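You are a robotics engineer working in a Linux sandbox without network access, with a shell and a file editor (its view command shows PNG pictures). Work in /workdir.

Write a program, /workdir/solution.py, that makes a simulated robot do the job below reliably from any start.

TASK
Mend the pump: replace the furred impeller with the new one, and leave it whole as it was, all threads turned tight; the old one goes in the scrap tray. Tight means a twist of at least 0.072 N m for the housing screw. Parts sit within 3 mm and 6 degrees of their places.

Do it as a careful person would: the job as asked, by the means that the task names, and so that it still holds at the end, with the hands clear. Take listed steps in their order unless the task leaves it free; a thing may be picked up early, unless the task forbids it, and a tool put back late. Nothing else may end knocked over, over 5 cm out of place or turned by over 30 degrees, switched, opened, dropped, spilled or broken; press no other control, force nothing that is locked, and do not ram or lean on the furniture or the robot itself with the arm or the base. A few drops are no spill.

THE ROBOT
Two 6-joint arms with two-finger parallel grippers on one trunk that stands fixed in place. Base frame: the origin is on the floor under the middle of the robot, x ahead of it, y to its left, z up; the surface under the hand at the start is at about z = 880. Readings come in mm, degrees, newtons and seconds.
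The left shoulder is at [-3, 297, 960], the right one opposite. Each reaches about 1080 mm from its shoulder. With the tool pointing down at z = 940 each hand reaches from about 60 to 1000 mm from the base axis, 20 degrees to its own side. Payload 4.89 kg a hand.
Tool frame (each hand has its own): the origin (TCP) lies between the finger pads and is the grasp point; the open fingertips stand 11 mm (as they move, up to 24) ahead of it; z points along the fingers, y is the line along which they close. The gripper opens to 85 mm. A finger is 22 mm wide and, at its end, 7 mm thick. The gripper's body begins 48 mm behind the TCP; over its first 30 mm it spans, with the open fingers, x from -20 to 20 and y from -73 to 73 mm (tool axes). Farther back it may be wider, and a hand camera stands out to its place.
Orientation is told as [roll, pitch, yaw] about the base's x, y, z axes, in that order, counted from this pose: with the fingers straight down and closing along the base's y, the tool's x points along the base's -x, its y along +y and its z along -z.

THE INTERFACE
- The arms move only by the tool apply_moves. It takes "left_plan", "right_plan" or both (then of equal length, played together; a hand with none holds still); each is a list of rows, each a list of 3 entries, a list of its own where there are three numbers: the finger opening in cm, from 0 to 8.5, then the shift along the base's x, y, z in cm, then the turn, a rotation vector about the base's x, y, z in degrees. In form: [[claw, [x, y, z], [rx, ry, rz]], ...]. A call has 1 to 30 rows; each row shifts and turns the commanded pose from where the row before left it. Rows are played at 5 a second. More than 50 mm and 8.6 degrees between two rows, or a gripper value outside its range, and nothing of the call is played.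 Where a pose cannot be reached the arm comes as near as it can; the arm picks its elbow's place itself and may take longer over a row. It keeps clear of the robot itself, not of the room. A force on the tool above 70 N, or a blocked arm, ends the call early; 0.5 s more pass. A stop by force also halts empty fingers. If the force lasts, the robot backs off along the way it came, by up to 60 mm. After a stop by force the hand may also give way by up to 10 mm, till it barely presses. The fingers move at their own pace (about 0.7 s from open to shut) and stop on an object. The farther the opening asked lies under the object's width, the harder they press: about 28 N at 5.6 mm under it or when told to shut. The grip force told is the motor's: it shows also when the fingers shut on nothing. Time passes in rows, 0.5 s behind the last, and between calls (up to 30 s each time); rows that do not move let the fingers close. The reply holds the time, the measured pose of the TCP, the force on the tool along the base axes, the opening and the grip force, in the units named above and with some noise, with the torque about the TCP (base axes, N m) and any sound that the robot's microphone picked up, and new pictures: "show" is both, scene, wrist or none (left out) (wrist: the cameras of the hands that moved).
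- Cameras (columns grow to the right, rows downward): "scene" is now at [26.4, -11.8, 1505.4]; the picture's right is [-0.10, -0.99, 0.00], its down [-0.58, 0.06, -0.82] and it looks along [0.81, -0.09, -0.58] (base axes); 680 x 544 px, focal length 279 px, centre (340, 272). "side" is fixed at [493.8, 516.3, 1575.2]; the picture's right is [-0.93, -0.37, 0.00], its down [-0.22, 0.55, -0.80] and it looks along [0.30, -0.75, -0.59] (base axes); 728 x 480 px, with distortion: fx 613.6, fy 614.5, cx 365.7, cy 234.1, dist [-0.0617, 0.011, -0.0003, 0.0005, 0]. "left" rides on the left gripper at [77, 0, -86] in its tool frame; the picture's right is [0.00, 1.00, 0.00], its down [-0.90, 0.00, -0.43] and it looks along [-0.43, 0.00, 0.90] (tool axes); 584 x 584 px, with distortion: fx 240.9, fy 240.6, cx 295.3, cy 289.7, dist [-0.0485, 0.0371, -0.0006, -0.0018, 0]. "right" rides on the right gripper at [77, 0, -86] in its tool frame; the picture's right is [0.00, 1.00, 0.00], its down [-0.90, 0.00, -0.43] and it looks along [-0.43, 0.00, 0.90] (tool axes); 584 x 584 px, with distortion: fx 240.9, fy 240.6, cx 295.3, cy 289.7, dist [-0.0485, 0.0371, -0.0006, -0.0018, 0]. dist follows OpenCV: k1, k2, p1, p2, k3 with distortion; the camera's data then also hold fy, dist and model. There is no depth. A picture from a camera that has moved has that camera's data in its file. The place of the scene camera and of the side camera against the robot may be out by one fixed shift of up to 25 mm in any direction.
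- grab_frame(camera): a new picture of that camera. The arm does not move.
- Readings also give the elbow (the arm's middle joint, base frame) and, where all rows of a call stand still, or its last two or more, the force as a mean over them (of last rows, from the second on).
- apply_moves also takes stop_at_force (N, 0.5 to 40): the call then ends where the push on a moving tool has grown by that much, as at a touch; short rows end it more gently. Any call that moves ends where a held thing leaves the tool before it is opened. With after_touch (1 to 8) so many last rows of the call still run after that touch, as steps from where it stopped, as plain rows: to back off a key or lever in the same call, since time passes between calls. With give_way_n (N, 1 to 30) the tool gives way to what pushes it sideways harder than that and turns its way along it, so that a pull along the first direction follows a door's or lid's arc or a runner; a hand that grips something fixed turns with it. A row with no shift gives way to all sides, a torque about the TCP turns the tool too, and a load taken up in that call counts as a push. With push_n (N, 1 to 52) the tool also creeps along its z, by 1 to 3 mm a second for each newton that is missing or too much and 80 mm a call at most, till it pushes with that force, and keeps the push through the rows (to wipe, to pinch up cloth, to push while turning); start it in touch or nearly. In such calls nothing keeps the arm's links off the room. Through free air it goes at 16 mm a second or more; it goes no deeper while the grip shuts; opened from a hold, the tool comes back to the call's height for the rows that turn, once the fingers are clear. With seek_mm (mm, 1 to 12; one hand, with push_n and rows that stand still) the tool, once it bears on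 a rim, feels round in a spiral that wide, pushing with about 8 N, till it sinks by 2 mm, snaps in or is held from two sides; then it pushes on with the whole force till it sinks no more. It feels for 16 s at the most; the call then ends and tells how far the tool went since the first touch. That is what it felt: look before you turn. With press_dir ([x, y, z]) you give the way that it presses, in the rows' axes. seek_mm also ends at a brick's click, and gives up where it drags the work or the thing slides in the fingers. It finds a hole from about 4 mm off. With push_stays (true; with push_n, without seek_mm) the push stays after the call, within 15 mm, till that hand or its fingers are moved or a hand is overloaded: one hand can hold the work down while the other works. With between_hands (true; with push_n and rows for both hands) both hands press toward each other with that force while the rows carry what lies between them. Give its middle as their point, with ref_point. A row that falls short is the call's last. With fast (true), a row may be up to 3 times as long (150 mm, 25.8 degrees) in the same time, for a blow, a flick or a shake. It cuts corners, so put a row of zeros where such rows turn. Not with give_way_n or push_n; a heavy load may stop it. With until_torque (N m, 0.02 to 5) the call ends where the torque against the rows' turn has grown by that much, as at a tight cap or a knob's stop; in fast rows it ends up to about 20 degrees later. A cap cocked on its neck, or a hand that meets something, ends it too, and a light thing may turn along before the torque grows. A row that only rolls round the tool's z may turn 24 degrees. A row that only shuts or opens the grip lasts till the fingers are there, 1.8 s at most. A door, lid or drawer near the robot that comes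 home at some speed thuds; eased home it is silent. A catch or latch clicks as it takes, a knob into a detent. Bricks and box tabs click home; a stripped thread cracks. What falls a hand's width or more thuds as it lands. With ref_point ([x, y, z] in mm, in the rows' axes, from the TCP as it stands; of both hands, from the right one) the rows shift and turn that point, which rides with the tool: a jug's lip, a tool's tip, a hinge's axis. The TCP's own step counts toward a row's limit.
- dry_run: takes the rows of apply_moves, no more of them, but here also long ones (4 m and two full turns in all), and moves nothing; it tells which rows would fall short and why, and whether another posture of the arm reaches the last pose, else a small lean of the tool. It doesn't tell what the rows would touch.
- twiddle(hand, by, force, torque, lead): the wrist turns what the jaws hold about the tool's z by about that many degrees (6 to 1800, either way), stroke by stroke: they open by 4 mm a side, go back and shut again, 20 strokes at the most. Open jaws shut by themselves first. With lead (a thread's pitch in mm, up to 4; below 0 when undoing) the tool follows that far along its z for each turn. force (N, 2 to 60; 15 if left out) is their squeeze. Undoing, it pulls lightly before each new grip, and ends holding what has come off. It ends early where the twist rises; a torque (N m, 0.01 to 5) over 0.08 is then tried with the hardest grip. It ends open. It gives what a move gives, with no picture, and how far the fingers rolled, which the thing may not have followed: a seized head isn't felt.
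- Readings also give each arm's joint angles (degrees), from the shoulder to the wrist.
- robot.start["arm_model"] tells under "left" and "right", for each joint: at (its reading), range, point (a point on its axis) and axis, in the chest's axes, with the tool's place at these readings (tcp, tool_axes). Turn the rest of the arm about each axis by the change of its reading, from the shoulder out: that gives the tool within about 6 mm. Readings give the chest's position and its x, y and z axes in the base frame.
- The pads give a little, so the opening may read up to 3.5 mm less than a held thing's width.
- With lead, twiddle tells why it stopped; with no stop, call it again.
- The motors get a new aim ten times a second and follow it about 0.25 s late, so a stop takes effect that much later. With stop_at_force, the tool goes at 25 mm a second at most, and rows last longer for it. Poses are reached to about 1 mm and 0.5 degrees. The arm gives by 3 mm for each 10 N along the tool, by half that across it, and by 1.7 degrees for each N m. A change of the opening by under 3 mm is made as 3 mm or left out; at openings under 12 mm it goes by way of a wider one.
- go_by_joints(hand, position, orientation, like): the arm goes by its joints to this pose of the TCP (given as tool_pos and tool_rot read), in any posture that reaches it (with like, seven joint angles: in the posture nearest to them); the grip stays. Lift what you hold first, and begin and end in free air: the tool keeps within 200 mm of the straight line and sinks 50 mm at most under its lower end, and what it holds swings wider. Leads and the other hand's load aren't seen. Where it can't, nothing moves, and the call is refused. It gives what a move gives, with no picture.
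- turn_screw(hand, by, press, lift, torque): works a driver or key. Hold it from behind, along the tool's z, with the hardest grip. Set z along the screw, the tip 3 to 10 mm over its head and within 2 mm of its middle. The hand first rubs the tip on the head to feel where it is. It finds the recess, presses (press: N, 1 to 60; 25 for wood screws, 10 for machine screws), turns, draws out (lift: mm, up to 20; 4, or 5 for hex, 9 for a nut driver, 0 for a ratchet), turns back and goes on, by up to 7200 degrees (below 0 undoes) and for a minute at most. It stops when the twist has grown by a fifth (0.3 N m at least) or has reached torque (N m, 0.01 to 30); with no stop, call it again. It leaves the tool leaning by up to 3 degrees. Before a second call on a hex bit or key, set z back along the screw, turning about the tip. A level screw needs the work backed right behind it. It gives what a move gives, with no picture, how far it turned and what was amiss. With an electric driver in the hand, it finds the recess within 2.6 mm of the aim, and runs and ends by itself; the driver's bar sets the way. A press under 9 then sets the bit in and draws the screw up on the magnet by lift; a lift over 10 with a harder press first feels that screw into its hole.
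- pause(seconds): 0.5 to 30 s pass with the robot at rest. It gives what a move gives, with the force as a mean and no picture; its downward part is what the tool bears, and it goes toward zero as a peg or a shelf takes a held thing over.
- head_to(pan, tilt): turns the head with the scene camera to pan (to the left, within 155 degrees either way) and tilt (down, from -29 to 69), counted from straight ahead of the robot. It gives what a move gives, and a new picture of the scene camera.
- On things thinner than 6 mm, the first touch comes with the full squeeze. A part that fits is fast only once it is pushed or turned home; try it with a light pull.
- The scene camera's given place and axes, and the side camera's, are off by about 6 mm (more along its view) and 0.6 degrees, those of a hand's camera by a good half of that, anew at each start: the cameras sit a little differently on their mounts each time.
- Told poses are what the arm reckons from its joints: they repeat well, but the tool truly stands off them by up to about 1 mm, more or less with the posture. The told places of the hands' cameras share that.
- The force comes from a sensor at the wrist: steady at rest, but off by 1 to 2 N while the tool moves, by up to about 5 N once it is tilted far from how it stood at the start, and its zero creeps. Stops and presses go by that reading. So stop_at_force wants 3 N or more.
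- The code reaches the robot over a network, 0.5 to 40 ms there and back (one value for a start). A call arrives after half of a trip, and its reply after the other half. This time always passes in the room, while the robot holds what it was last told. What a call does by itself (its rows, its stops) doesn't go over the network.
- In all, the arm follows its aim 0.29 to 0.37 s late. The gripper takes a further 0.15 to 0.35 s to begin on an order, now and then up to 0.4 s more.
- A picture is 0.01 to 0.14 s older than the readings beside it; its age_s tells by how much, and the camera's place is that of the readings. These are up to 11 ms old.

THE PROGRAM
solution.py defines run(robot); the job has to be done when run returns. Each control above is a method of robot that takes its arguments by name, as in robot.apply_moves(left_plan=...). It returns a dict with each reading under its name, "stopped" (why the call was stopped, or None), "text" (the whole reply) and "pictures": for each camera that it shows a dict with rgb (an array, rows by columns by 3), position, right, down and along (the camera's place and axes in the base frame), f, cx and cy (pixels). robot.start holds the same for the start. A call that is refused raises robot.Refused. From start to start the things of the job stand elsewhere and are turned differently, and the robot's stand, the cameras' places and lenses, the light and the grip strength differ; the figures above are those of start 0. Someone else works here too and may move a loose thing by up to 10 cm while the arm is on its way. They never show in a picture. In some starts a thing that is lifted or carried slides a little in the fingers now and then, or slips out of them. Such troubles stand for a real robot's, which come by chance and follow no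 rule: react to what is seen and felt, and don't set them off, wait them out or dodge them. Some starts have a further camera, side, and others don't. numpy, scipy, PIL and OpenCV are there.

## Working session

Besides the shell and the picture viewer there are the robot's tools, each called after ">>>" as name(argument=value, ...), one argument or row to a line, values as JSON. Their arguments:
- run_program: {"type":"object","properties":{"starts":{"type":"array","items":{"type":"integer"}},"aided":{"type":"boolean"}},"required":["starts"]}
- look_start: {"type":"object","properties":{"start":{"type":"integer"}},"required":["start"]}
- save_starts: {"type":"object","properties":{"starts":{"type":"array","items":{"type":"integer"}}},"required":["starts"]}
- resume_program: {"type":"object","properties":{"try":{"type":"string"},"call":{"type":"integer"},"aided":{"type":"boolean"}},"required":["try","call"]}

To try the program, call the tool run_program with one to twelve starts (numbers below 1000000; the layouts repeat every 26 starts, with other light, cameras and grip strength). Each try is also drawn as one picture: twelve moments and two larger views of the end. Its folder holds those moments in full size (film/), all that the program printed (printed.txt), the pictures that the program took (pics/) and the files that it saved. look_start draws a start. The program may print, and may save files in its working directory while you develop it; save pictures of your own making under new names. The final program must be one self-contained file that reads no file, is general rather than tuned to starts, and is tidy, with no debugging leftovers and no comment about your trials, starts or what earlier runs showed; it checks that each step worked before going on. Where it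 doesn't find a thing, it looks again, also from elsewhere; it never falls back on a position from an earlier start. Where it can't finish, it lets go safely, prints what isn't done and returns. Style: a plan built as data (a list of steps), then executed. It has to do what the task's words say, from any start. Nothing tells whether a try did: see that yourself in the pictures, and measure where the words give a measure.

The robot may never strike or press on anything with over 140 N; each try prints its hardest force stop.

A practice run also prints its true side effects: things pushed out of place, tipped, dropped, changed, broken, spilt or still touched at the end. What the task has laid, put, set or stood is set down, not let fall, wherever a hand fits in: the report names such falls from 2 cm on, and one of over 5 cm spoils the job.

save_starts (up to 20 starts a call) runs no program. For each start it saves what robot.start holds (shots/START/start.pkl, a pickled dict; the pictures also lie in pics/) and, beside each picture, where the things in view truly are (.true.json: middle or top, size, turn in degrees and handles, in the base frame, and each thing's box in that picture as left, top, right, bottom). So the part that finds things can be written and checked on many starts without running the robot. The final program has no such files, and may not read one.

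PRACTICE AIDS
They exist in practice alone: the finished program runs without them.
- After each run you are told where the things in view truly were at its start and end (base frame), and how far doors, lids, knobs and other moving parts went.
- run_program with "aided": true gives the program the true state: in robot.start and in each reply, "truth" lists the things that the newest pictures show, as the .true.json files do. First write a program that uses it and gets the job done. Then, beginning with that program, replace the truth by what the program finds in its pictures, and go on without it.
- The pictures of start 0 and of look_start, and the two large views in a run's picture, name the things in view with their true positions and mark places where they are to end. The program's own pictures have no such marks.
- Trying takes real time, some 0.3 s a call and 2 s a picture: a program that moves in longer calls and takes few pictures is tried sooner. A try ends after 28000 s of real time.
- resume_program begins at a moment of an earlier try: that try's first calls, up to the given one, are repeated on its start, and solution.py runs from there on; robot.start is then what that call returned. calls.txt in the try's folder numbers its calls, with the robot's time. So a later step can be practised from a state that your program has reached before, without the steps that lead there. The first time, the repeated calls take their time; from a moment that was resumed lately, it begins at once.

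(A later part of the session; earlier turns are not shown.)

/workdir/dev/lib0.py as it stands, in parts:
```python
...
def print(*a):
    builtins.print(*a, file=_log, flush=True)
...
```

```bash
cd /workdir && for d in runs/036_start* runs/035_start*; do echo "$d $(awk '/STEP take off the housing/{f=1} f&&/T housing screw/{printf "%s%s%s %s | ", $4,$5,$6,$7; n++} f&&/^grip t/&&n>=2{print $4; exit}' $d/log.txt) $(grep -c 'does not come free' $d/log.txt)"; done; grep -E "stroke|T housing screw" runs/036_start120/log.txt | cut -c1-150 | head -40
```

```text
runs/036_start112 [795.0,-23.0,962.0] 79.0 | [795.0,-118.0,962.0] 72.0 | right 0
runs/036_start113 [796.0,28.0,962.0] 83.0 | [796.0,-69.0,962.0] 75.0 | right 0
runs/036_start114 [796.0,77.0,962.0] 44.0 | [796.0,-19.0,962.0] 47.0 | left 0
runs/036_start115 [846.0,-71.0,962.0] 67.0 | [845.0,-167.0,962.0] 153.0 | right 0
runs/036_start116 [795.0,-72.0,962.0] 68.0 | [795.0,-168.0,962.0] 69.0 | right 0
runs/036_start117 [796.0,28.0,962.0] 81.0 | [795.0,-68.0,962.0] 75.0 | right 0
runs/036_start118 [795.0,78.0,962.0] 43.0 | [795.0,-18.0,962.0] 38.0 | left 0
runs/036_start119 [795.0,28.0,962.0] 77.0 | [795.0,-68.0,962.0] 79.0 | right 0
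runs/036_start120 [795.0,78.0,962.0] 109.0 | [796.0,-18.0,962.0] 38.0 | left 2
runs/036_start121 [796.0,-71.0,962.0] 74.0 | [796.0,-167.0,962.0] 69.0 | right 0
runs/036_start122 [795.0,78.0,962.0] 44.0 | [796.0,-18.0,962.0] 40.0 | left 0
runs/036_start123 [794.0,28.0,962.0] 81.0 | [796.0,-68.0,962.0] 145.0 | right 1
runs/035_start100 [746.0,128.0,962.0] 46.0 | [745.0,32.0,962.0] 40.0 | left 2
runs/035_start101 [796.0,-22.0,962.0] 79.0 | [796.0,-118.0,962.0] 73.0 | right 0
runs/035_start102 [846.0,-72.0,962.0] 75.0 | [846.0,-168.0,962.0] 158.0 | right 4
runs/035_start103 [744.0,128.0,962.0] 53.0 | [746.0,32.0,962.0] 40.0 | left 3
runs/035_start104 [795.0,-73.0,962.0] -105.0 | [795.0,-169.0,962.0] 69.0 | right 2
runs/035_start105 [795.0,78.0,962.0] 44.0 | [795.0,-18.0,962.0] 38.0 | left 1
runs/035_start106 [795.0,-22.0,962.0] 76.0 | [796.0,-118.0,962.0] 67.0 | right 5
runs/035_start107 [745.0,128.0,962.0] 45.0 | [745.0,31.0,962.0] 40.0 | left 2
runs/035_start108 [845.0,-72.0,962.0] 75.0 | [845.0,-169.0,962.0] 68.0 | right 1
runs/035_start109 [795.0,78.0,962.0] 44.0 | [796.0,-18.0,962.0] 38.0 | left 0
runs/035_start110 [796.0,-22.0,962.0] 168.0 | [796.0,-118.0,962.0] 79.0 | right 1
runs/035_start111 [745.0,128.0,962.0] 47.0 | [745.0,32.0,962.0] 39.0 | left 1
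  stroke 126.2 [-0.28  0.15  7.45] [-1.3  0.2  8.1] -0.0 28.8
  stroke 137.1 [-0.21  0.35  8.24] [-0.5 -0.4  7.9] -0.02 28.8
  stroke 149.3 [-0.24 -0.22  8.73] [-1.1 -1.3  6.2] -0.02 28.8
  stroke 159.3 [-1.1   0.85  9.23] [-1.5  0.4  6.7] -0.02 28.8
  stroke 170.2 [-0.58  0.71  9.75] [-1.2  0.2  6.2] -0.02 28.8
  stroke 178.5 [-0.25  0.84 10.37] [-0.9  1.2  7.8] -0.01 28.8
  stroke 188.1 [-0.72  0.81 11.01] [-1.8 -0.2  6. ] -0.01 28.8
  stroke 196.5 [-0.44  0.83 11.57] [-0.6 -0.7  7.7] -0.03 28.8
  stroke 206.1 [-0.07  0.74 11.54] [-0.7  0.1  5.1] -0.02 28.8
  stroke 216.0 [-0.02  0.61 11.74] [-0.4  0.5  5.3] 0.0 28.8
    T housing screw [795.0, 78.0, 957.0] -90.0 0 [949.0, 965.0]
    T housing screw [796.0, -18.0, 962.0] 38.0 0 [954.0, 970.0]
  stroke 239.2 [-0.2  -0.05  7.29] [ 0.2 -0.1  7.8] -0.03 28.8
  stroke 247.7 [-0.6  -0.02  7.89] [-0.4 -0.2  7.5] -0.03 28.8
  stroke 256.0 [-0.3  -0.08  8.49] [ 0.  -0.8  9.4] -0.03 28.8
  stroke 267.2 [-0.08 -0.06  9.09] [ 0.8 -0.3  8.3] -0.03 28.8
  stroke 275.5 [-0.09 -0.3   9.59] [ 1.  -1.1  7.6] -0.02 28.8
  stroke 283.9 [-0.42  0.17 10.39] [-0.3 -0.2  9. ] -0.01 28.8
  stroke 293.9 [-0.47  0.43 10.91] [-0.3  0.1  7.7] -0.03 28.8
  stroke 303.5 [-0.21 -0.33 11.38] [ 0.  -0.6  8.9] -0.02 28.8
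  stroke 313.3 [-0.26  0.34 11.61] [-0.1 -0.4  6.3] -0.01 28.8
  stroke 320.7 [-0.04  0.3  11.8 ] [-0.2 -0.1  1.4] -0.02 29.1
    T housing screw [795.0, 78.0, 962.0] 109.0 0 [954.0, 970.0]
    T housing screw [796.0, -18.0, 962.0] 38.0 0 [954.0, 970.0]
    T housing screw [795.0, 78.0, 962.0] 109.0 0 [954.0, 970.0]
    T housing screw [796.0, -18.0, 962.0] 38.0 0 [954.0, 970.0]
    T housing screw [795.0, 78.0, 962.0] 109.0 0 [954.0, 970.0]
    T housing screw [796.0, -18.0, 962.0] 38.0 0 [954.0, 970.0]
  stroke 453.0 [ 0.33  0.33 11.81] [-0.1  1.1  7.8] -0.02 28.8
  stroke 462.9 [-0.21  0.25 11.74] [-0.9  1.3  5.5] -0.02 28.8
  stroke 471.0 [-0.14  0.11 12.06] [-0.5  1.2  1.9] -0.03 30.3
    T housing screw [795.0, 78.0, 962.0] 109.0 0 [954.0, 970.0]
    T housing screw [796.0, -18.0, 962.0] -174.0 0 [954.0, 970.0]
  stroke 492.5 [-0.08  0.19 11.99] [-0.7  0.3  5.9] -0.03 30.3
  stroke 504.7 [-0.54  0.5  11.52] [-0.6  0.3  5.6] -0.03 30.3
  stroke 513.0 [-0.91  0.54 11.82] [-0.2  0.2  7.4] -0.01 30.3
    T housing screw [795.0, 77.0, 962.0] -157.0 0 [954.0, 970.0]
    T housing screw [796.0, -18.0, 962.0] -174.0 0 [954.0, 970.0]
    T housing screw [795.0, 77.0, 962.0] -157.0 0 [954.0, 970.0]
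    T housing screw [796.0, -18.0, 962.0] -174.0 0 [954.0, 970.0]
```

```bash
cd /workdir && grep -E "stroke|T housing screw|STOP|straight" runs/036_start123/log.txt | cut -c1-110 | head -52; echo; grep -h "stroke" runs/036_start*/log.txt | tr -d '[]' | awk '$5>11.1{print $8}' | sort -n | tr '\n' ' '; echo; grep -h "stroke" runs/036_start*/log.txt | tr -d '[]' | awk '$5<=11.1{print $8}' | sort -n | head -30| tr '\n' ' '
```

```text
   STOP right 123.3 stopped in row 6 (right hand): the force on the tool changed by as much as was asked; the 
   STOP right 145.8 stopped in row 9 (right hand): the force on the tool changed by as much as was asked; the 
  stroke 150.2 [-1.07 -1.12  8.02] [-0.4 -2.1  4.9] -0.01 28.9
straightened t 158.6 right [779.6, 19.8, 1117.5] [3.7, 5.7, -117.7] F [1.0, 0.0, 4.4] T [0.12, -0.06, 0.03] op
  stroke 167.2 [-0.25  0.12  8.18] [-0.9 -0.7  5.7] -0.0 28.9
  stroke 177.0 [-0.21  0.52  8.71] [ 0.5 -0.9  7.2] -0.02 28.9
  stroke 185.6 [-0.21  0.27  9.5 ] [-0.4 -0.4  6.2] 0.01 28.9
  stroke 194.2 [-0.32  0.34  9.84] [ 0.  -0.7  6.5] -0.0 28.9
  stroke 202.7 [-0.07  0.31 10.64] [ 0.4 -1.1  6.4] -0.02 28.9
  stroke 211.7 [ 0.08  0.39 11.19] [ 0.3 -1.   5.4] -0.01 28.9
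  stroke 220.2 [ 0.12  0.3  11.68] [ 0.1 -0.2  5.9] -0.0 28.9
straightened t 228.6 right [779.3, 18.3, 1121.4] [3.5, 5.2, -117.4] F [-1.5, -1.8, 5.1] T [-0.11, -0.01, -0.01
  stroke 234.9 [ 0.19  0.95 11.92] [ 0.4 -0.3  5. ] -0.0 28.9
  stroke 243.4 [ 0.5   0.49 11.65] [-0.3 -0.7  5. ] -0.01 28.9
    T housing screw [795.0, 28.0, 962.0] 82.0 0 [954.0, 970.0]
    T housing screw [795.0, -68.0, 957.0] -90.0 0 [949.0, 965.0]
   STOP right 261.9 stopped in row 9 (right hand): the force on the tool changed by as much as was asked; the 
  stroke 266.3 [-0.35  0.12  7.44] [-2.  -0.3  7.1] -0.0 28.9
  stroke 274.8 [0.15 0.53 8.05] [-0.1  0.3  4.2] -0.01 28.9
  stroke 286.0 [-0.65  0.27  8.72] [-1.7 -0.4  7.4] -0.0 28.9
  stroke 297.2 [0.05 0.31 9.13] [0.  0.6 6.1] -0.02 28.9
  stroke 309.6 [-0.26  0.14  9.62] [-0.1 -0.2  7.5] -0.0 28.9
  stroke 318.1 [-0.57  0.03 10.42] [-0.1  0.   6.9] -0.0 28.9
  stroke 326.9 [-0.34  0.15 10.92] [-0.7 -0.6  4.8] 0.01 28.9
  stroke 335.4 [-0.27  0.11 11.43] [-0.8 -0.1  5.5] 0.01 28.9
  stroke 347.7 [-0.81 -0.09 11.62] [-0.7  0.6  4.5] -0.01 28.9
   STOP right 354.1 stopped in row 3 (right hand): the torque grew by the amount asked; the commanded pose is 
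  stroke 354.1 [-0.64 -0.5  11.52] [1.  0.2 0.1] -0.01 28.9
    T housing screw [794.0, 28.0, 962.0] 81.0 0 [954.0, 970.0]
    T housing screw [796.0, -68.0, 962.0] 145.0 0 [954.0, 970.0]
    T housing screw [794.0, 28.0, 962.0] 81.0 0 [954.0, 970.0]
    T housing screw [796.0, -68.0, 962.0] 145.0 0 [954.0, 970.0]
   STOP right 405.5 stopped in row 4 (right hand): the force on the tool changed by as much as was asked; the 
   STOP right 406.6 stopped in row 3 (right hand): the force on the tool changed by as much as was asked; the 
    T housing screw [795.0, 28.0, 962.0] 81.0 0 [954.0, 970.0]
    T housing screw [796.0, -68.0, 962.0] 145.0 0 [954.0, 970.0]
   STOP right 434.6 stopped in row 6 (right hand): the force on the tool changed by as much as was asked; the 
   STOP right 458.9 stopped in row 7 (right hand): the force on the tool changed by as much as was asked; the 
  stroke 463.2 [-0.93 -0.67 11.88] [-1.4 -2.3  4.6] 0.01 29.3
  stroke 473.1 [-0.11 -0.3  11.91] [-1.  -1.8  5.6] -0.01 29.3
  stroke 481.6 [-0.44 -0.32 11.95] [-1.1 -1.4  4.3] -0.0 29.3
    T housing screw [795.0, 28.0, 962.0] 152.0 0 [954.0, 970.0]
    T housing screw [796.0, -68.0, 962.0] 145.0 0 [954.0, 970.0]
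   STOP right 497.4 stopped in row 7 (right hand): the force on the tool changed by as much as was asked; the 
  stroke 501.8 [-0.8  -0.6  11.88] [ 0.3 -0.7  5.5] -0.0 29.3
   STOP right 508.1 stopped in row 3 (right hand): the torque grew by the amount asked; the commanded pose is 
  stroke 508.1 [-0.61  0.19 11.99] [-0.2 -0.6  0.4] 0.01 33.6
  stroke 514.4 [-0.35  0.32 12.08] [0.2 0.3 5.1] 0.01 33.2
    T housing screw [795.0, 28.0, 962.0] 152.0 0 [954.0, 970.0]
    T housing screw [796.0, -68.0, 962.0] -51.0 0 [954.0, 970.0]
    T housing screw [795.0, 28.0, 962.0] 152.0 0 [954.0, 970.0]
    T housing screw [796.0, -68.0, 962.0] -51.0 0 [954.0, 970.0]

0.1 0.4 1.4 1.9 3.6 3.9 4. 4.1 4.2 4.3 4.4 4.4 4.5 4.6 4.6 4.7 4.8 4.9 5. 5. 5.1 5.1 5.1 5.1 5.1 5.2 5.3 5.4 5.4 5.4 5.5 5.5 5.5 5.5 5.5 5.5 5.6 5.6 5.6 5.7 5.7 5.7 5.7 5.8 5.8 5.8 5.9 5.9 5.9 5.9 5.9 5.9 6.2 6.2 6.3 6.3 6.3 6.3 6.5 6.5 6.6 6.7 6.7 6.8 6.8 6.8 6.8 7.1 7.1 7.2 7.4 7.6 7.7 7.7 7.8 7.8 7.9 8.1 8.1 8.1 8.3 8.3 8.4 8.6 8.9 8.9 8.9 9. 
3.9 3.9 4.2 4.4 4.7 4.8 4.9 4.9 5. 5.2 5.3 5.4 5.5 5.5 5.6 5.7 5.8 5.8 5.9 6. 6. 6. 6.1 6.1 6.2 6.2 6.2 6.2 6.2 6.3 
```

```bash
cd /workdir && ls runs/036_start120 | head -100 | tr '\n' ' '; sed -n 1,3p runs/036_start120/calls.txt; grep -n " 3[012][0-9]\.[0-9]" runs/036_start120/calls.txt | cut -c1-200 | head -20; ls dev; ls runs | sed 's/_start.*//' | sort -u | tr '\n' ' '
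```

```text
calls.txt film film.png free35.png free52.png log.txt pics printed.txt solution.py step0.txt step1.txt step2.txt step3.txt step4.txt step5.txt step6.txt v001.pkl v002.pkl v003.pkl v004.pkl v005.pkl v006.pkl v007.pkl v008.pkl v009.pkl v010.pkl v011.pkl v012.pkl v013.pkl v014.pkl v015.pkl v016.pkl v017.pkl v018.pkl v019.pkl v020.pkl v021.pkl v022.pkl v023.pkl v024.pkl v025.pkl v026.pkl v027.pkl v028.pkl v029.pkl v030.pkl v031.pkl v032.pkl v033.pkl v034.pkl v035.pkl v036.pkl v037.pkl v038.pkl v039.pkl v040.pkl v041.pkl v042.pkl v043.pkl v044.pkl v045.pkl v046.pkl v047.pkl v048.pkl v049.pkl v050.pkl v051.pkl v052.pkl v053.pkl v054.pkl 1 1.9 s apply_moves
2 3.5 s apply_moves
3 4.6 s head_to
118:118 300.5 s apply_moves
119:119 303.5 s apply_moves
120:120 307.5 s apply_moves
121:121 308.8 s apply_moves
122:122 310.0 s apply_moves
123:123 313.3 s apply_moves
124:124 317.3 s apply_moves
125:125 318.6 s apply_moves
126:126 319.8 s apply_moves
127:127 320.7 s apply_moves
128:128 323.9 s apply_moves
129:129 324.8 s apply_moves
130:130 324.8 s grab_frame
131:131 328.8 s apply_moves
ba0.py
brief.py
c0.npy
cal007.pkl
cam.py
core.py
dbg.py
e_ab.txt
e_cycle.txt
e_loop.txt
e_seat.py
ed.py
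exp1.py
kin.py
lib0.py
mk.sh
mock.py
mockall.sh
mont.py
seatpics.py
strokes.py
t1.py
t10.py
t11.py
t12.py
t13.py
t14.py
t15.py
t16.py
t17.py
t18.py
t19.py
t2.py
t20.py
t21.py
t22.py
t23.py
t24.py
t25.py
t26.py
t27.py
t28.py
t29.py
t3.py
t30.py
t31.py
t4.py
t5.py
t6.py
t7.py
t8.py
t9.py
tune.py
v.py
003 004 005 006 007 008 009 010 011 012 013 014 015 016 017 018 019 020 021 022 023 024 025 026 027 028 029 030 031 032 033 034 035 036 
```

```bash
cd /workdir && ls runs/036_start123/film | tail -5; tail -22 runs/036_start123/log.txt | cut -c1-200; cat dev/t28.py | head -30; grep -l "964.0\] " runs/0*/log.txt | xargs grep -c "housing screw.*964.0\] [-0-9.]* [0-9]* \[956" | grep -v ":0"
```

```text
07_310s.png
08_377s.png
09_457s.png
10_577s.png
11_629s.png
      left [-0.37  0.45 -0.  ]
  pic 56 right
      fit housing [659.45  40.58 878.54] 0.9 0.2 share 0.81 colour 1.0
STEP cycles t 588.9
  pic 57 right
      fit housing [659.43  40.59 878.42] 0.9 0.2 share 0.8 colour 1.0
grip for housing 5 0 8.0
  pic 58 right
      fit housing [659.52  40.55 879.24] 1.1 0.3 share 0.78 colour 1.0
      fit housing [659.62  40.43 879.24] 1.0 0.0 share 0.78 colour 1.0
    T pump housing [650.0, 40.0, 922.0] -89.0 0 [880.0, 964.0]
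    T housing screw [659.0, 88.0, 888.0] 152.0 0 [880.0, 896.0]
    T housing screw [660.0, -8.0, 888.0] -51.0 0 [880.0, 896.0]
grip t 602.1 right [657.8, 39.6, 964.1] [-0.3, -4.9, 37.5] F [0.8, -1.0, 0.1] T [0.06, 0.16, 0.05] op 31.9 26.1 J 71.2 -10.3 
  pic 59 right
      in hand housing jump 0.71 [ 0.24 -0.   -0.05] [-0.2   0.   -0.01] -0.43 pad 0.22 0.63
    T pump housing [786.0, -20.0, 1062.0] -89.0 0 [1020.0, 1104.0]
    T housing screw [796.0, 29.0, 1021.0] 145.0 0 [1013.0, 1029.0]
    T housing screw [795.0, -67.0, 1021.0] -56.0 0 [1013.0, 1029.0]
      reckoned [ 795.85  -20.07 1019.54]
      pins 0 [-0.03  0.46  9.3 ] 2.75 -0.34 [-1.7  2.3 -1. ]
TRIAL 0 [ 0.  0. -0.] [([792.0, 26.0, 964.0], 2), ([796.0, -68.0, 962.0], 0)]  [([795.0, -20.0], -89.0)]
import sys
sys.path.insert(0,'/workdir/dev')
from core import *
ims=[]
for a in sys.argv[1:]:
    run,i=a.split(':'); v=rv(run,int(i)); ims.append(cv2.resize(v.rgb[100:520,80:500],None,fx=1,fy=1))
n=3 if len(ims)%3==0 else 2
Image.fromarray(np.vstack([np.hstack(ims[k:k+n]) for k in range(0,len(ims),n)])).save('/tmp/o.png')
runs/021_start16/log.txt:11
runs/022_start16/log.txt:6
runs/035_start105/log.txt:2
```

```bash
cd /workdir && python3 -c "
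from PIL import Image
im=Image.open('runs/036_start123/film.png'); print(im.size)
"; ls runs/036_start123/pics | tail -4; grep -n "housing screw.*964.0\]" runs/02[12]_start16/log.txt runs/035_start105/log.txt | cut -c1-140 | awk 'NR%4==1'; grep -n "pic " runs/021_start16/log.txt | tail -12 | tr '\n' ' '
```

```text
(1280, 1000)
314_right.json
314_right.png
326_scene.json
326_scene.png
runs/021_start16/log.txt:322:    T housing screw [800.0, -20.0, 964.0] 147.0 0 [956.0, 972.0]
runs/021_start16/log.txt:741:    T housing screw [804.0, -21.0, 964.0] 141.0 0 [956.0, 972.0]
runs/021_start16/log.txt:809:    T housing screw [805.0, -21.0, 964.0] 142.0 0 [956.0, 972.0]
runs/022_start16/log.txt:7:    T housing screw [802.0, -23.0, 964.0] 150.0 1 [956.0, 972.0]
runs/022_start16/log.txt:23:    T housing screw [799.0, -23.0, 964.0] 144.0 3 [956.0, 972.0]
786:  pic 111 left 791:  pic 112 right 792:  pic 113 left 798:  pic 114 left 801:  pic 115 left 820:  pic 116 left 825:  pic 117 right 826:  pic 118 left 832:  pic 119 left 835:  pic 120 left 853:  pic 121 left 860:  pic 122 right 
```

View /workdir/runs/036_start123/film.png

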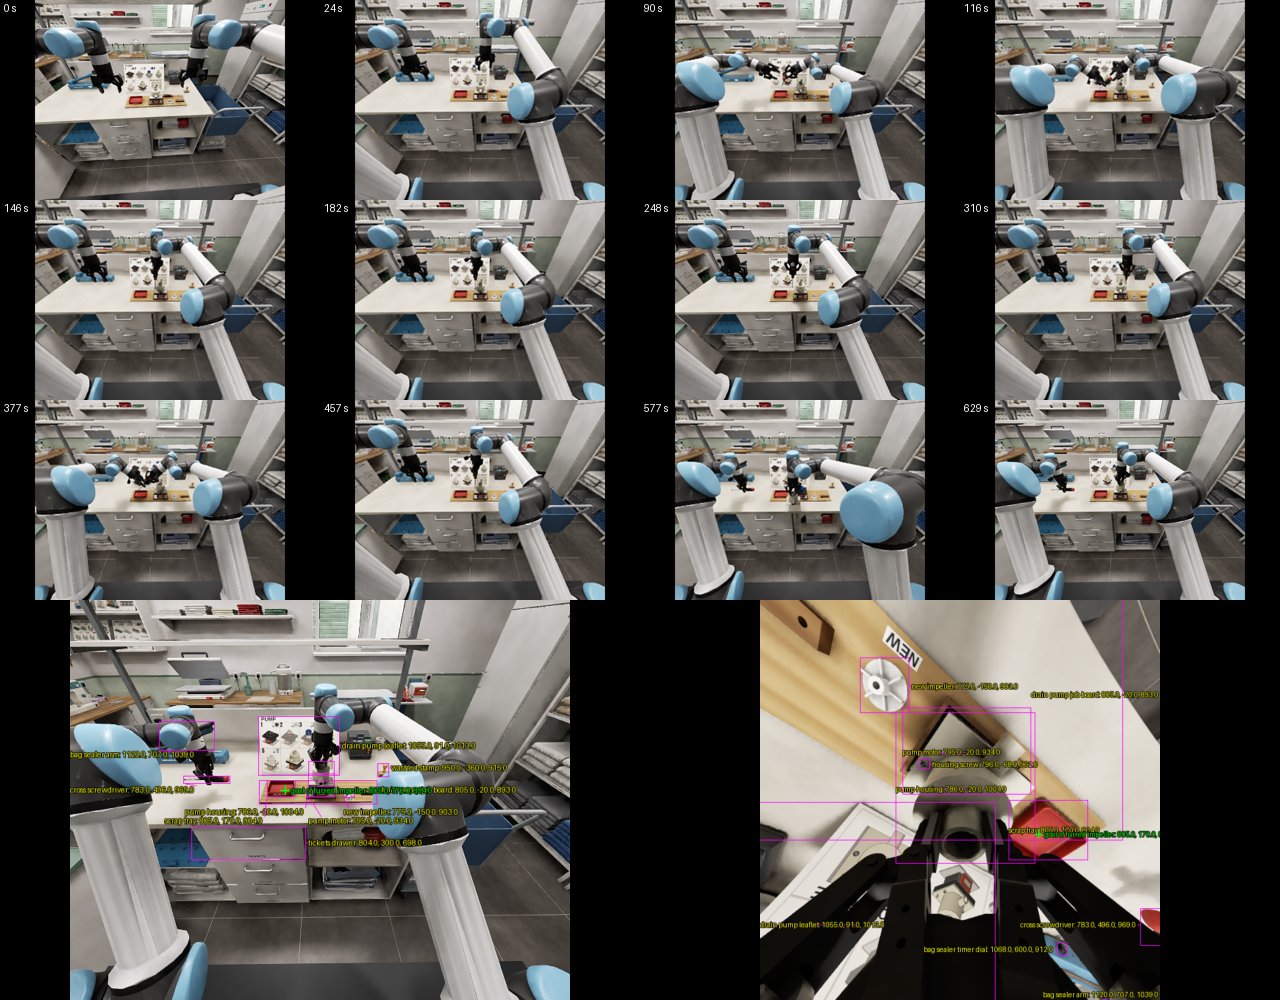

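```bash
cd /workdir && grep -n "housing screw.*964.0\]" runs/035_start105/log.txt | cut -c1-120; n=$(grep -n "housing screw.*964.0\]" runs/035_start105/log.txt | head -1 | cut -d: -f1); sed -n "$((n-22)),$((n+6))p" runs/035_start105/log.txt | cut -c1-210; echo; sed -n 305,325p runs/021_start16/log.txt | cut -c1-210
```

```text
376:    T housing screw [795.0, -17.0, 964.0] 27.0 1 [956.0, 972.0]
382:    T housing screw [795.0, -17.0, 964.0] 28.0 1 [956.0, 972.0]
      fit screwdriver [853.96 -42.84 906.85] -0.3 92.9 share 0.9 colour 1.0
  pic 71 right
      fit screwdriver [853.94 -42.77 907.06] -0.2 93.2 share 0.8 colour 1.0
    T cross screwdriver [853.0, -145.0, 905.0] -91.0 22 [884.0, 926.0]
grip t 651.0 right [853.6, -129.5, 914.7] [0.2, -3.2, 89.6] F [0.7, -0.5, -0.8] T [0.07, 0.09, 0.02] op 27.2 31.9 J 44.6 -79.5 
  pic 72 right
  pic 73 left
held right [-86.     0.76  11.85] [118.5   -0.42  13.25] moved [ 0.17 -0.42  0.88] 0.68
closing -90.52
   STOP left 669.9 stopped in row 6 (left hand): the force on the tool changed by as much as was asked; the commanded pose now lies on the row's line, as far along as th
grip t 672.2 left [774.6, -80.5, 1059.0] [-44.3, -0.9, -0.1] F [-0.7, 1.2, -1.1] T [-0.09, -0.1, 0.05] op 28.8 31.8 J 56.2 20.5 
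taken [ -0.09  -0.   -48.95] [  0.25  -0.   155.55]
  pic 74 left
      in hand screwdriver jump 1.34 [ 1.34 -0.   -0.  ] [0.44 0.   0.  ] -0.0 pad 0.72 0.65
      pump [0.16 0.08 0.  ] -0.37 0.87 tip [  1.59  -0.   155.2 ]
  pic 75 left
      in hand screwdriver jump 0.27 [-0.27  0.    0.  ] [-0.05  0.    0.  ] -0.0 pad 0.6 0.61
      pump [-0.05  0.26  0.  ] -0.3 0.92 tip [  1.59  -0.   155.2 ]
   STOP left 693.6 stopped in row 8 (left hand): the force on the tool changed by as much as was asked; the commanded pose now lies on the row's line, as far along as th
contact [  0.8 -49.   12.8]
   STOP left 698.4 stopped in row 12 (left hand): the held thing left the tool; the commanded pose is now the measured one
    T housing screw [794.0, 79.0, 962.0] 44.0 1 [954.0, 970.0]
    T housing screw [795.0, -17.0, 964.0] 27.0 1 [956.0, 972.0]
TROUBLE the screwdriver has slipped out of the left hand t 698.4
    T new impeller [795.0, 32.0, 971.0] -89.0 1 [957.0, 985.0]
    T strainer [795.0, 32.0, 982.0] -89.0 1 [957.0, 1008.0]
    T pump housing [786.0, 34.0, 1001.0] -90.0 3 [956.0, 1045.0]
    T housing screw [794.0, 79.0, 962.0] 44.0 1 [954.0, 970.0]
    T housing screw [795.0, -17.0, 964.0] 28.0 1 [956.0, 972.0]

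      in hand housing jump 1.03 [ 0.02 -0.08 -0.08] pad -0.01 0.8
    T pump housing [786.0, 29.0, 1064.0] -91.0 0 [1022.0, 1106.0]
    T housing screw [796.0, 78.0, 1023.0] 44.0 0 [1015.0, 1031.0]
    T housing screw [795.0, -19.0, 1023.0] 140.0 0 [1015.0, 1031.0]
      reckoned [ 795.48   29.79 1020.33]
   STOP left 577.2 stopped in row 26 (left hand): the force on the tool changed by as much as was asked; the commanded pose now lies on the row's line, as far along as t
put t 577.2 left [794.2, 31.7, 1043.5] [-0.3, -4.8, -27.8] F [-0.7, 1.0, -0.6] T [0.11, 0.03, 0.05] op 31.7 21.5 J 40.0 -9.5 stopped in row 26 (left hand): the force on the tool changed by as much as was asked;
      left [0.12 0.43 2.9 ]
   STOP left 587.0 stopped in row 2 (left hand): it sank and bears again, or is held from two sides; the commanded pose is now the measured one
seek t 587.0 left [792.7, 31.5, 1038.7] [0.3, -5.8, -25.1] F [2.0, -0.1, 3.0] T [0.13, -0.01, 0.06] op 31.2 22.2 J 42.9 -6.5 stopped in row 2 (left hand): it sank and bears again, or is held from two sides; the
    X left joints allow a turn about the tool's z of: [160.0, -180.0] | the left tool went since the first touch: [-0.8, -0.8, -2.8] | stopped in row 2 (left hand): it sank and bears again, or is held from two 
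      left [ 0.41  0.48 -1.85]
  pic 70 left
  pic 71 left
      fit housing [795.22  31.16 954.74] -0.3 0.2 share 0.8 colour 1.0
SEAT housing [-0.51  1.02  0.01] -0.39 0.18 0.8
    T pump housing [786.0, 31.0, 998.0] -90.0 0 [956.0, 1040.0]
    T housing screw [800.0, -20.0, 964.0] 147.0 0 [956.0, 972.0]
STEP tighten the first screw t 596.6
  pic 72 right
      fit screwdriver [851.18 -44.87 908.15] 0.6 93.2 share 0.86 colour 1.0
```

```bash
cd /workdir && cat dev/e_seat.py | head -60; cat dev/e_ab.txt | head -50; for r in 028 029 030 031 032 033 034; do for d in runs/${r}_start*; do echo "$d $(grep -c . $d/log.txt) $(grep -c 'TRIAL' $d/log.txt)"; done; done | head -40
```

```text
import sys
state=open('/workdir/runs/021_start16/step11.txt').read()
print('STATE = '+state)
print('''
def screws(o):
    return [(t['centre'], t['tilt']) for t in o.get('truth') or [] if t['name'] == 'housing screw']
def peek(robot, job, tag, keep=False):
    o = robot.grab_frame(camera='right'); job.readings.update(o)
    if keep: save(job.right)
    h = job.left; s = screws(o)
    log(tag, 'z', h.pose.p[2] - 1040.6, 'F', h.force, s)
    return s
def bad(s):
    return any(min(norm(vec(*c[:2]) - vec(795, y)) for y in (-18, 78)) > 3 for c, _ in s)
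def run(robot):
    job = restore(robot, STATE); h = job.left; h.aim = h.pose; h.claw = 0.0
    r = job.right; r.aim = r.pose
    st(h, 'start')
    goal = sighting(job.pump(vec(0, -48, 8)), 150, pointing(unit(vec(0, 1, -0.62)), 90))
    r.move(goal.shifted(vec(0, -120, 80)), goal.shifted(vec(0, -70, 0)), pace=25, rest=2)
    seat = Pose((*h.pose.p[:2], 1040.6), h.pose.R)
    rng = np.random.default_rng(1)
    def over(dx, dy, dyaw, z):
        h.settle(seat.turned(turn(Z * dyaw), vec(795.5, 30, 0)).shifted(vec(dx, dy, z)), pace=8)
'''+sys.stdin.read())
    over(0, 0, 0, 20)
    h.feel(-Z * 26, 4, 1.0)
    r.move(goal, pace=15, rest=2)
    peek(robot, job, 'first', True)
    if h.pose.p[2] > 1049: return
    mid = seat.shifted(vec(0.3, 0.1, 0))
    for k in range(TRIALS):
        d = turn(Z * (90 + 135 * k)) @ X * 1.7
        a, b = MODE[k // 8 % len(MODE)]
        h.move(mid.shifted(a * d + Z * 2.5), pace=3, rest=1)
        h.move(mid.shifted(a * d + Z * 8.8), pace=3, rest=1)
        if a != b: h.move(mid.shifted(b * d + Z * 8.8), pace=3, rest=2)
        f, p = h.force, h.pose.p - mid.p
        peek(robot, job, 'pre', True)
        h.move(mid.shifted(b * d + Z * 2.5), pace=1.6, rest=1)
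        s = screws(robot.grab_frame(camera='right'))
        ok = len(s) == 2 and all(c[2] == 962 and t < 2 for c, t in s)
        log('TRIAL', k, (a, b), d.round(1)[:2], p.round(1), f, h.force, '' if ok else s)
        if bad(s) or any(t > 6 for _, t in s): break
runs/028_start16 16 0
runs/029_start16 4 0
runs/030_start16 44 0
runs/031_start16 100 32
runs/032_start16 8 0
runs/033_start16 37 18
runs/034_start0  grep: runs/034_start0/log.txt: No such file or directory
grep: runs/034_start0/log.txt: No such file or directory
```

```bash
cd /workdir && cut -c1-220 runs/031_start16/log.txt | grep -v "pic " | sed -n 1,40p; echo; cut -c1-220 runs/033_start16/log.txt | grep -v "pic " | tail -14; tail -30 runs/033_start16/solution.py | cut -c1-200
```

```text
start t 572.5 left [793.9, 31.1, 1102.6] [-0.3, -4.9, -27.9] F [-0.1, -0.3, -0.3] T [0.08, 0.02, 0.03] op 31.7 21.2 J 27.6 -9.6 
   STOP left 583.2 stopped in row 17 (left hand): the force on the tool changed by as much as was asked; the commanded pose now lies on the row's line, as far along as t
first z 4.4 F [ 0.  -0.5 -1.3] [([795.0, 77.0, 962.0], 0), ([795.0, -19.0, 962.0], 0)]
pre z 9.9 F [ 0.4 -0.4 -0.5] [([796.0, 79.0, 966.0], 1), ([796.0, -18.0, 967.0], 1)]
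TRIAL 0 (1, 1) [0.  1.7] [-0.2  1.9  9.9] [ 0.4 -0.4 -0.5] [-0.1 -0.2  0.2] 
pre z 11.3 F [-0.4  1.4  1.2] [([796.0, 77.0, 968.0], 0), ([795.0, -19.0, 968.0], 0)]
TRIAL 1 (1, 1) [-1.2 -1.2] [-1.2 -1.3 11.3] [-0.4  1.4  1.2] [0.4 1.9 0.9] 
pre z 10.4 F [-0.8 -0.1 -0.5] [([796.0, 77.0, 967.0], 1), ([795.0, -19.0, 967.0], 1)]
TRIAL 2 (1, 1) [ 1.7 -0. ] [ 1.1 -0.5 10.4] [-0.8 -0.1 -0.5] [-0.7  0.2 -0.3] 
pre z 9.5 F [-0.4 -0.2 -0.7] [([796.0, 78.0, 966.0], 1), ([795.0, -19.0, 967.0], 1)]
TRIAL 3 (1, 1) [-1.2  1.2] [-1.4  1.2  9.5] [-0.4 -0.2 -0.7] [-0.6 -0.1 -0.8] 
pre z 9.9 F [ 0.2  2.8 -0.9] [([795.0, 78.0, 967.0], 1), ([794.0, -19.0, 966.0], 1)]
TRIAL 4 (1, 1) [-0.  -1.7] [ 0.  -1.6  9.9] [ 0.2  2.8 -0.9] [-0.1  1.8  0.2] 
pre z 9.0 F [-1.8  0.1 -0.3] [([796.0, 77.0, 965.0], 1), ([794.0, -18.0, 965.0], 1)]
TRIAL 5 (1, 1) [1.2 1.2] [0.8 1.  9. ] [-1.8  0.1 -0.3] [-1.5  1.   6.1] [([796.0, 77.0, 962.0], 1), ([794.0, -18.0, 963.0], 1)]
pre z 8.6 F [ 1.1  1.3 -0.5] [([796.0, 77.0, 965.0], 1), ([794.0, -19.0, 965.0], 1)]
TRIAL 6 (1, 1) [-1.7  0. ] [-2.   0.3  8.6] [ 1.1  1.3 -0.5] [0.1 1.8 0.4] 
pre z 8.2 F [-1.   0.4 -0.5] [([795.0, 78.0, 965.0], 1), ([794.0, -19.0, 964.0], 1)]
TRIAL 7 (1, 1) [ 1.2 -1.2] [ 0.5 -1.2  8.2] [-1.   0.4 -0.5] [-0.3  0.2 -0.3] 
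pre z 8.4 F [-0.5  0.8 -0.6] [([796.0, 77.0, 965.0], 0), ([794.0, -20.0, 965.0], 0)]
TRIAL 8 (1, 0) [-0.   1.7] [-1.   0.3  8.4] [-0.5  0.8 -0.6] [-0.4  0.6 -0.2] 
pre z 8.6 F [-0.3  0.1 -0.5] [([796.0, 77.0, 964.0], 0), ([795.0, -19.0, 964.0], 0)]
TRIAL 9 (1, 0) [-1.2 -1.2] [-0.4 -0.   8.6] [-0.3  0.1 -0.5] [-1.1 -0.1 -0.5] 
pre z 8.4 F [ 1.5 -0.1 -0.1] [([795.0, 77.0, 964.0], 1), ([794.0, -19.0, 963.0], 1)]
TRIAL 10 (1, 0) [ 1.7 -0. ] [-0.3 -0.1  8.4] [ 1.5 -0.1 -0.1] [ 0.  -0.1  0. ] 
pre z 8.1 F [-0.9  1.2 -0.8] [([796.0, 77.0, 963.0], 0), ([795.0, -18.0, 964.0], 0)]
TRIAL 11 (1, 0) [-1.2  1.2] [-1.  -0.1  8.1] [-0.9  1.2 -0.8] [-0.3 -0.4 -0.2] 
pre z 8.1 F [-0.1  0.5 -0.9] [([796.0, 78.0, 964.0], 1), ([795.0, -18.0, 963.0], 1)]
TRIAL 12 (1, 0) [ 0.  -1.7] [-0.3  0.1  8.1] [-0.1  0.5 -0.9] [-1.3  0.8  1. ] 
pre z 7.9 F [ 1.2  0.4 -0.2] [([795.0, 77.0, 963.0], 1), ([795.0, -19.0, 963.0], 1)]
TRIAL 13 (1, 0) [1.2 1.2] [-0.1 -0.3  7.9] [ 1.2  0.4 -0.2] [-0.8 -0.1  0. ] 
pre z 7.7 F [-0.8 -0.5 -1.4] [([796.0, 77.0, 963.0], 0), ([795.0, -19.0, 963.0], 0)]
TRIAL 14 (1, 0) [-1.7 -0. ] [-1.   0.1  7.7] [-0.8 -0.5 -1.4] [-0.7  0.5  0.1] 
pre z 8.2 F [ 1.3 -0.8 -0.4] [([796.0, 78.0, 964.0], 1), ([795.0, -18.0, 963.0], 1)]
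TRIAL 15 (1, 0) [ 1.2 -1.2] [-0.3 -0.2  8.2] [ 1.3 -0.8 -0.4] [-0.9  0.3 -0.2] 
pre z 8.0 F [-1.1 -1.1 -1.1] [([796.0, 77.0, 963.0], 0), ([795.0, -18.0, 964.0], 0)]
TRIAL 16 (1, 1) [-0.   1.7] [-0.8  1.5  8. ] [-1.1 -1.1 -1.1] [-2.  -3.2  1.6] 
pre z 7.4 F [ 1.7  0.9 -1.7] [([796.0, 77.0, 963.0], 0), ([795.0, -18.0, 963.0], 0)]
TRIAL 17 (1, 1) [-1.2 -1.2] [-1.3 -0.8  7.4] [ 1.7  0.9 -1.7] [0.7 2.5 0.7] 
pre z 7.5 F [-2.5 -1.  -1.2] [([796.0, 78.0, 964.0], 2), ([795.0, -18.0, 963.0], 2)]

TRIAL 4 (2, 5, 1) [2.5 5.  8. ] [([659.0, 140.0, 888.0], 0), ([658.0, 44.0, 888.0], 0)] [([659.0, 141.0, 895.0], 0), ([658.0, 45.0, 895.0], 0)]
TRIAL 5 (2, 5, 1) [-0.4 -0.1  7.4] [([659.0, 139.0, 888.0], 0), ([658.0, 43.0, 888.0], 0)] [([658.0, 137.0, 895.0], 0), ([657.0, 42.0, 895.0], 0)]
TRIAL 6 (2, 5, 1) [3.2 4.9 7.9] [([659.0, 140.0, 888.0], 0), ([658.0, 44.0, 888.0], 0)] [([660.0, 141.0, 894.0], 0), ([659.0, 45.0, 894.0], 0)]
TRIAL 7 (2, 5, 1) [ 0.4 -0.1  7.2] [([659.0, 139.0, 888.0], 0), ([658.0, 43.0, 888.0], 0)] [([659.0, 138.0, 895.0], 0), ([658.0, 42.0, 895.0], 0)]
TRIAL 8 (2, 5, 2) [3.2 5.9 7.9] [([659.0, 140.0, 888.0], 0), ([657.0, 44.0, 888.0], 0)] [([660.0, 142.0, 895.0], 0), ([659.0, 46.0, 895.0], 0)]
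TRIAL 9 (2, 5, 2) [-0.3  0.   7.6] [([659.0, 140.0, 888.0], 0), ([658.0, 44.0, 888.0], 0)] [([658.0, 137.0, 895.0], 0), ([657.0, 42.0, 895.0], 0)]
TRIAL 10 (2, 5, 2) [3.2 5.8 7.7] [([659.0, 140.0, 888.0], 0), ([658.0, 44.0, 888.0], 0)] [([660.0, 142.0, 895.0], 0), ([659.0, 46.0, 895.0], 0)]
TRIAL 11 (2, 5, 2) [ 0.3 -0.5  7.3] [([660.0, 140.0, 888.0], 0), ([658.0, 44.0, 888.0], 0)] [([659.0, 138.0, 895.0], 0), ([658.0, 42.0, 895.0], 0)]
TRIAL 12 (3.5, 5, 1) [2.3 4.9 7.7] [([659.0, 140.0, 888.0], 0), ([658.0, 44.0, 888.0], 0)] [([659.0, 141.0, 894.0], 0), ([658.0, 45.0, 895.0], 0)]
TRIAL 13 (3.5, 5, 1) [-0.4 -0.5  7.8] [([659.0, 139.0, 888.0], 0), ([658.0, 43.0, 888.0], 0)] [([659.0, 138.0, 895.0], 0), ([657.0, 42.0, 895.0], 0)]
TRIAL 14 (5, 5, 0) [2.8 4.3 7.7] [([661.0, 141.0, 888.0], 27), ([659.0, 45.0, 888.0], 25)] [([661.0, 142.0, 895.0], 0), ([660.0, 45.0, 895.0], 0)]
TRIAL 15 (5, 5, 0) [-0.3 -0.1  7.8] [([658.0, 137.0, 888.0], 22), ([656.0, 41.0, 888.0], 20)] [([658.0, 137.0, 895.0], 0), ([656.0, 41.0, 895.0], 0)]
TRIAL 16 (1, 5, 1) [3.2 5.  7.7] [([659.0, 140.0, 888.0], 0), ([658.0, 44.0, 888.0], 0)] [([660.0, 141.0, 895.0], 0), ([659.0, 45.0, 895.0], 0)]
TRIAL 17 (1, 5, 1) [0.5 0.2 7.9] [([659.0, 139.0, 888.0], 0), ([658.0, 43.0, 888.0], 0)] [([659.0, 138.0, 895.0], 0), ([658.0, 42.0, 895.0], 0)]
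    def dec(v):
        if v[0] == 'attr': return getattr(job, v[1])
        if v[0] == 'pose': return Pose(v[1], np.array(v[2]))
        if v[0] == 'arr': return np.array(v[1])
        if v[0] == 'dict': return {k: dec(x) for k, x in v[1].items()}
        if v[0] == 'list': return [dec(x) for x in v[1]]
        return v[1]
    for k, v in d.items():
        if k[0] != '_': setattr(job, k, dec(v))
    for k, v in d['_things'].items(): getattr(job, k).pose = dec(v)
    for n, attrs in d['_hands'].items():
        for k, v in attrs.items(): setattr(getattr(job, n), k, dec(v))
    return job
STATE = {'main': ('attr', 'left'), 'helper': ('attr', 'right'), 'board': ('pose', [794.514650809993, 30.452890844249985, 888.729143027599], [[0.9999992552892608, -0.0012204183396390743, 0.0], [0.00122
def screws(o):
    return [(t['centre'], t['tilt']) for t in o.get('truth') or [] if t['name'] == 'housing screw']
def run(robot):
    job = restore(robot, STATE); h = job.left; h.aim = h.pose; h.claw = 0.0
    base = h.aim; side = h.aim.R[:, 1]
    log('side', side, 'base', base.p)
    for k, (height, drag, bias) in enumerate([(2, 5, 0)] * 4 + [(2, 5, 1)] * 4 + [(2, 5, 2)] * 4 + [(3.5, 5, 1)] * 2 + [(5, 5, 0)] * 2 + [(1, 5, 1)] * 2):
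        d = side * (1 if k % 2 == 0 else -1)
        h.move(h.aim.shifted(Z * height), pace=3)
        h.feel(d * drag, 4, 1.5)
        a = screws(robot.grab_frame(camera='left'))
        h.move(h.aim.shifted(Z * (8 - height) + d * bias), pace=2)
        p = h.pose.p
        h.look(h.aim.shifted(Z * 6), pace=3)
        log('TRIAL', k, (height, drag, bias), p - base.p, a, screws(h.readings))
        h.move(Pose((*h.aim.p[:2], base.p[2]), base.R), pace=2, rest=1)
```

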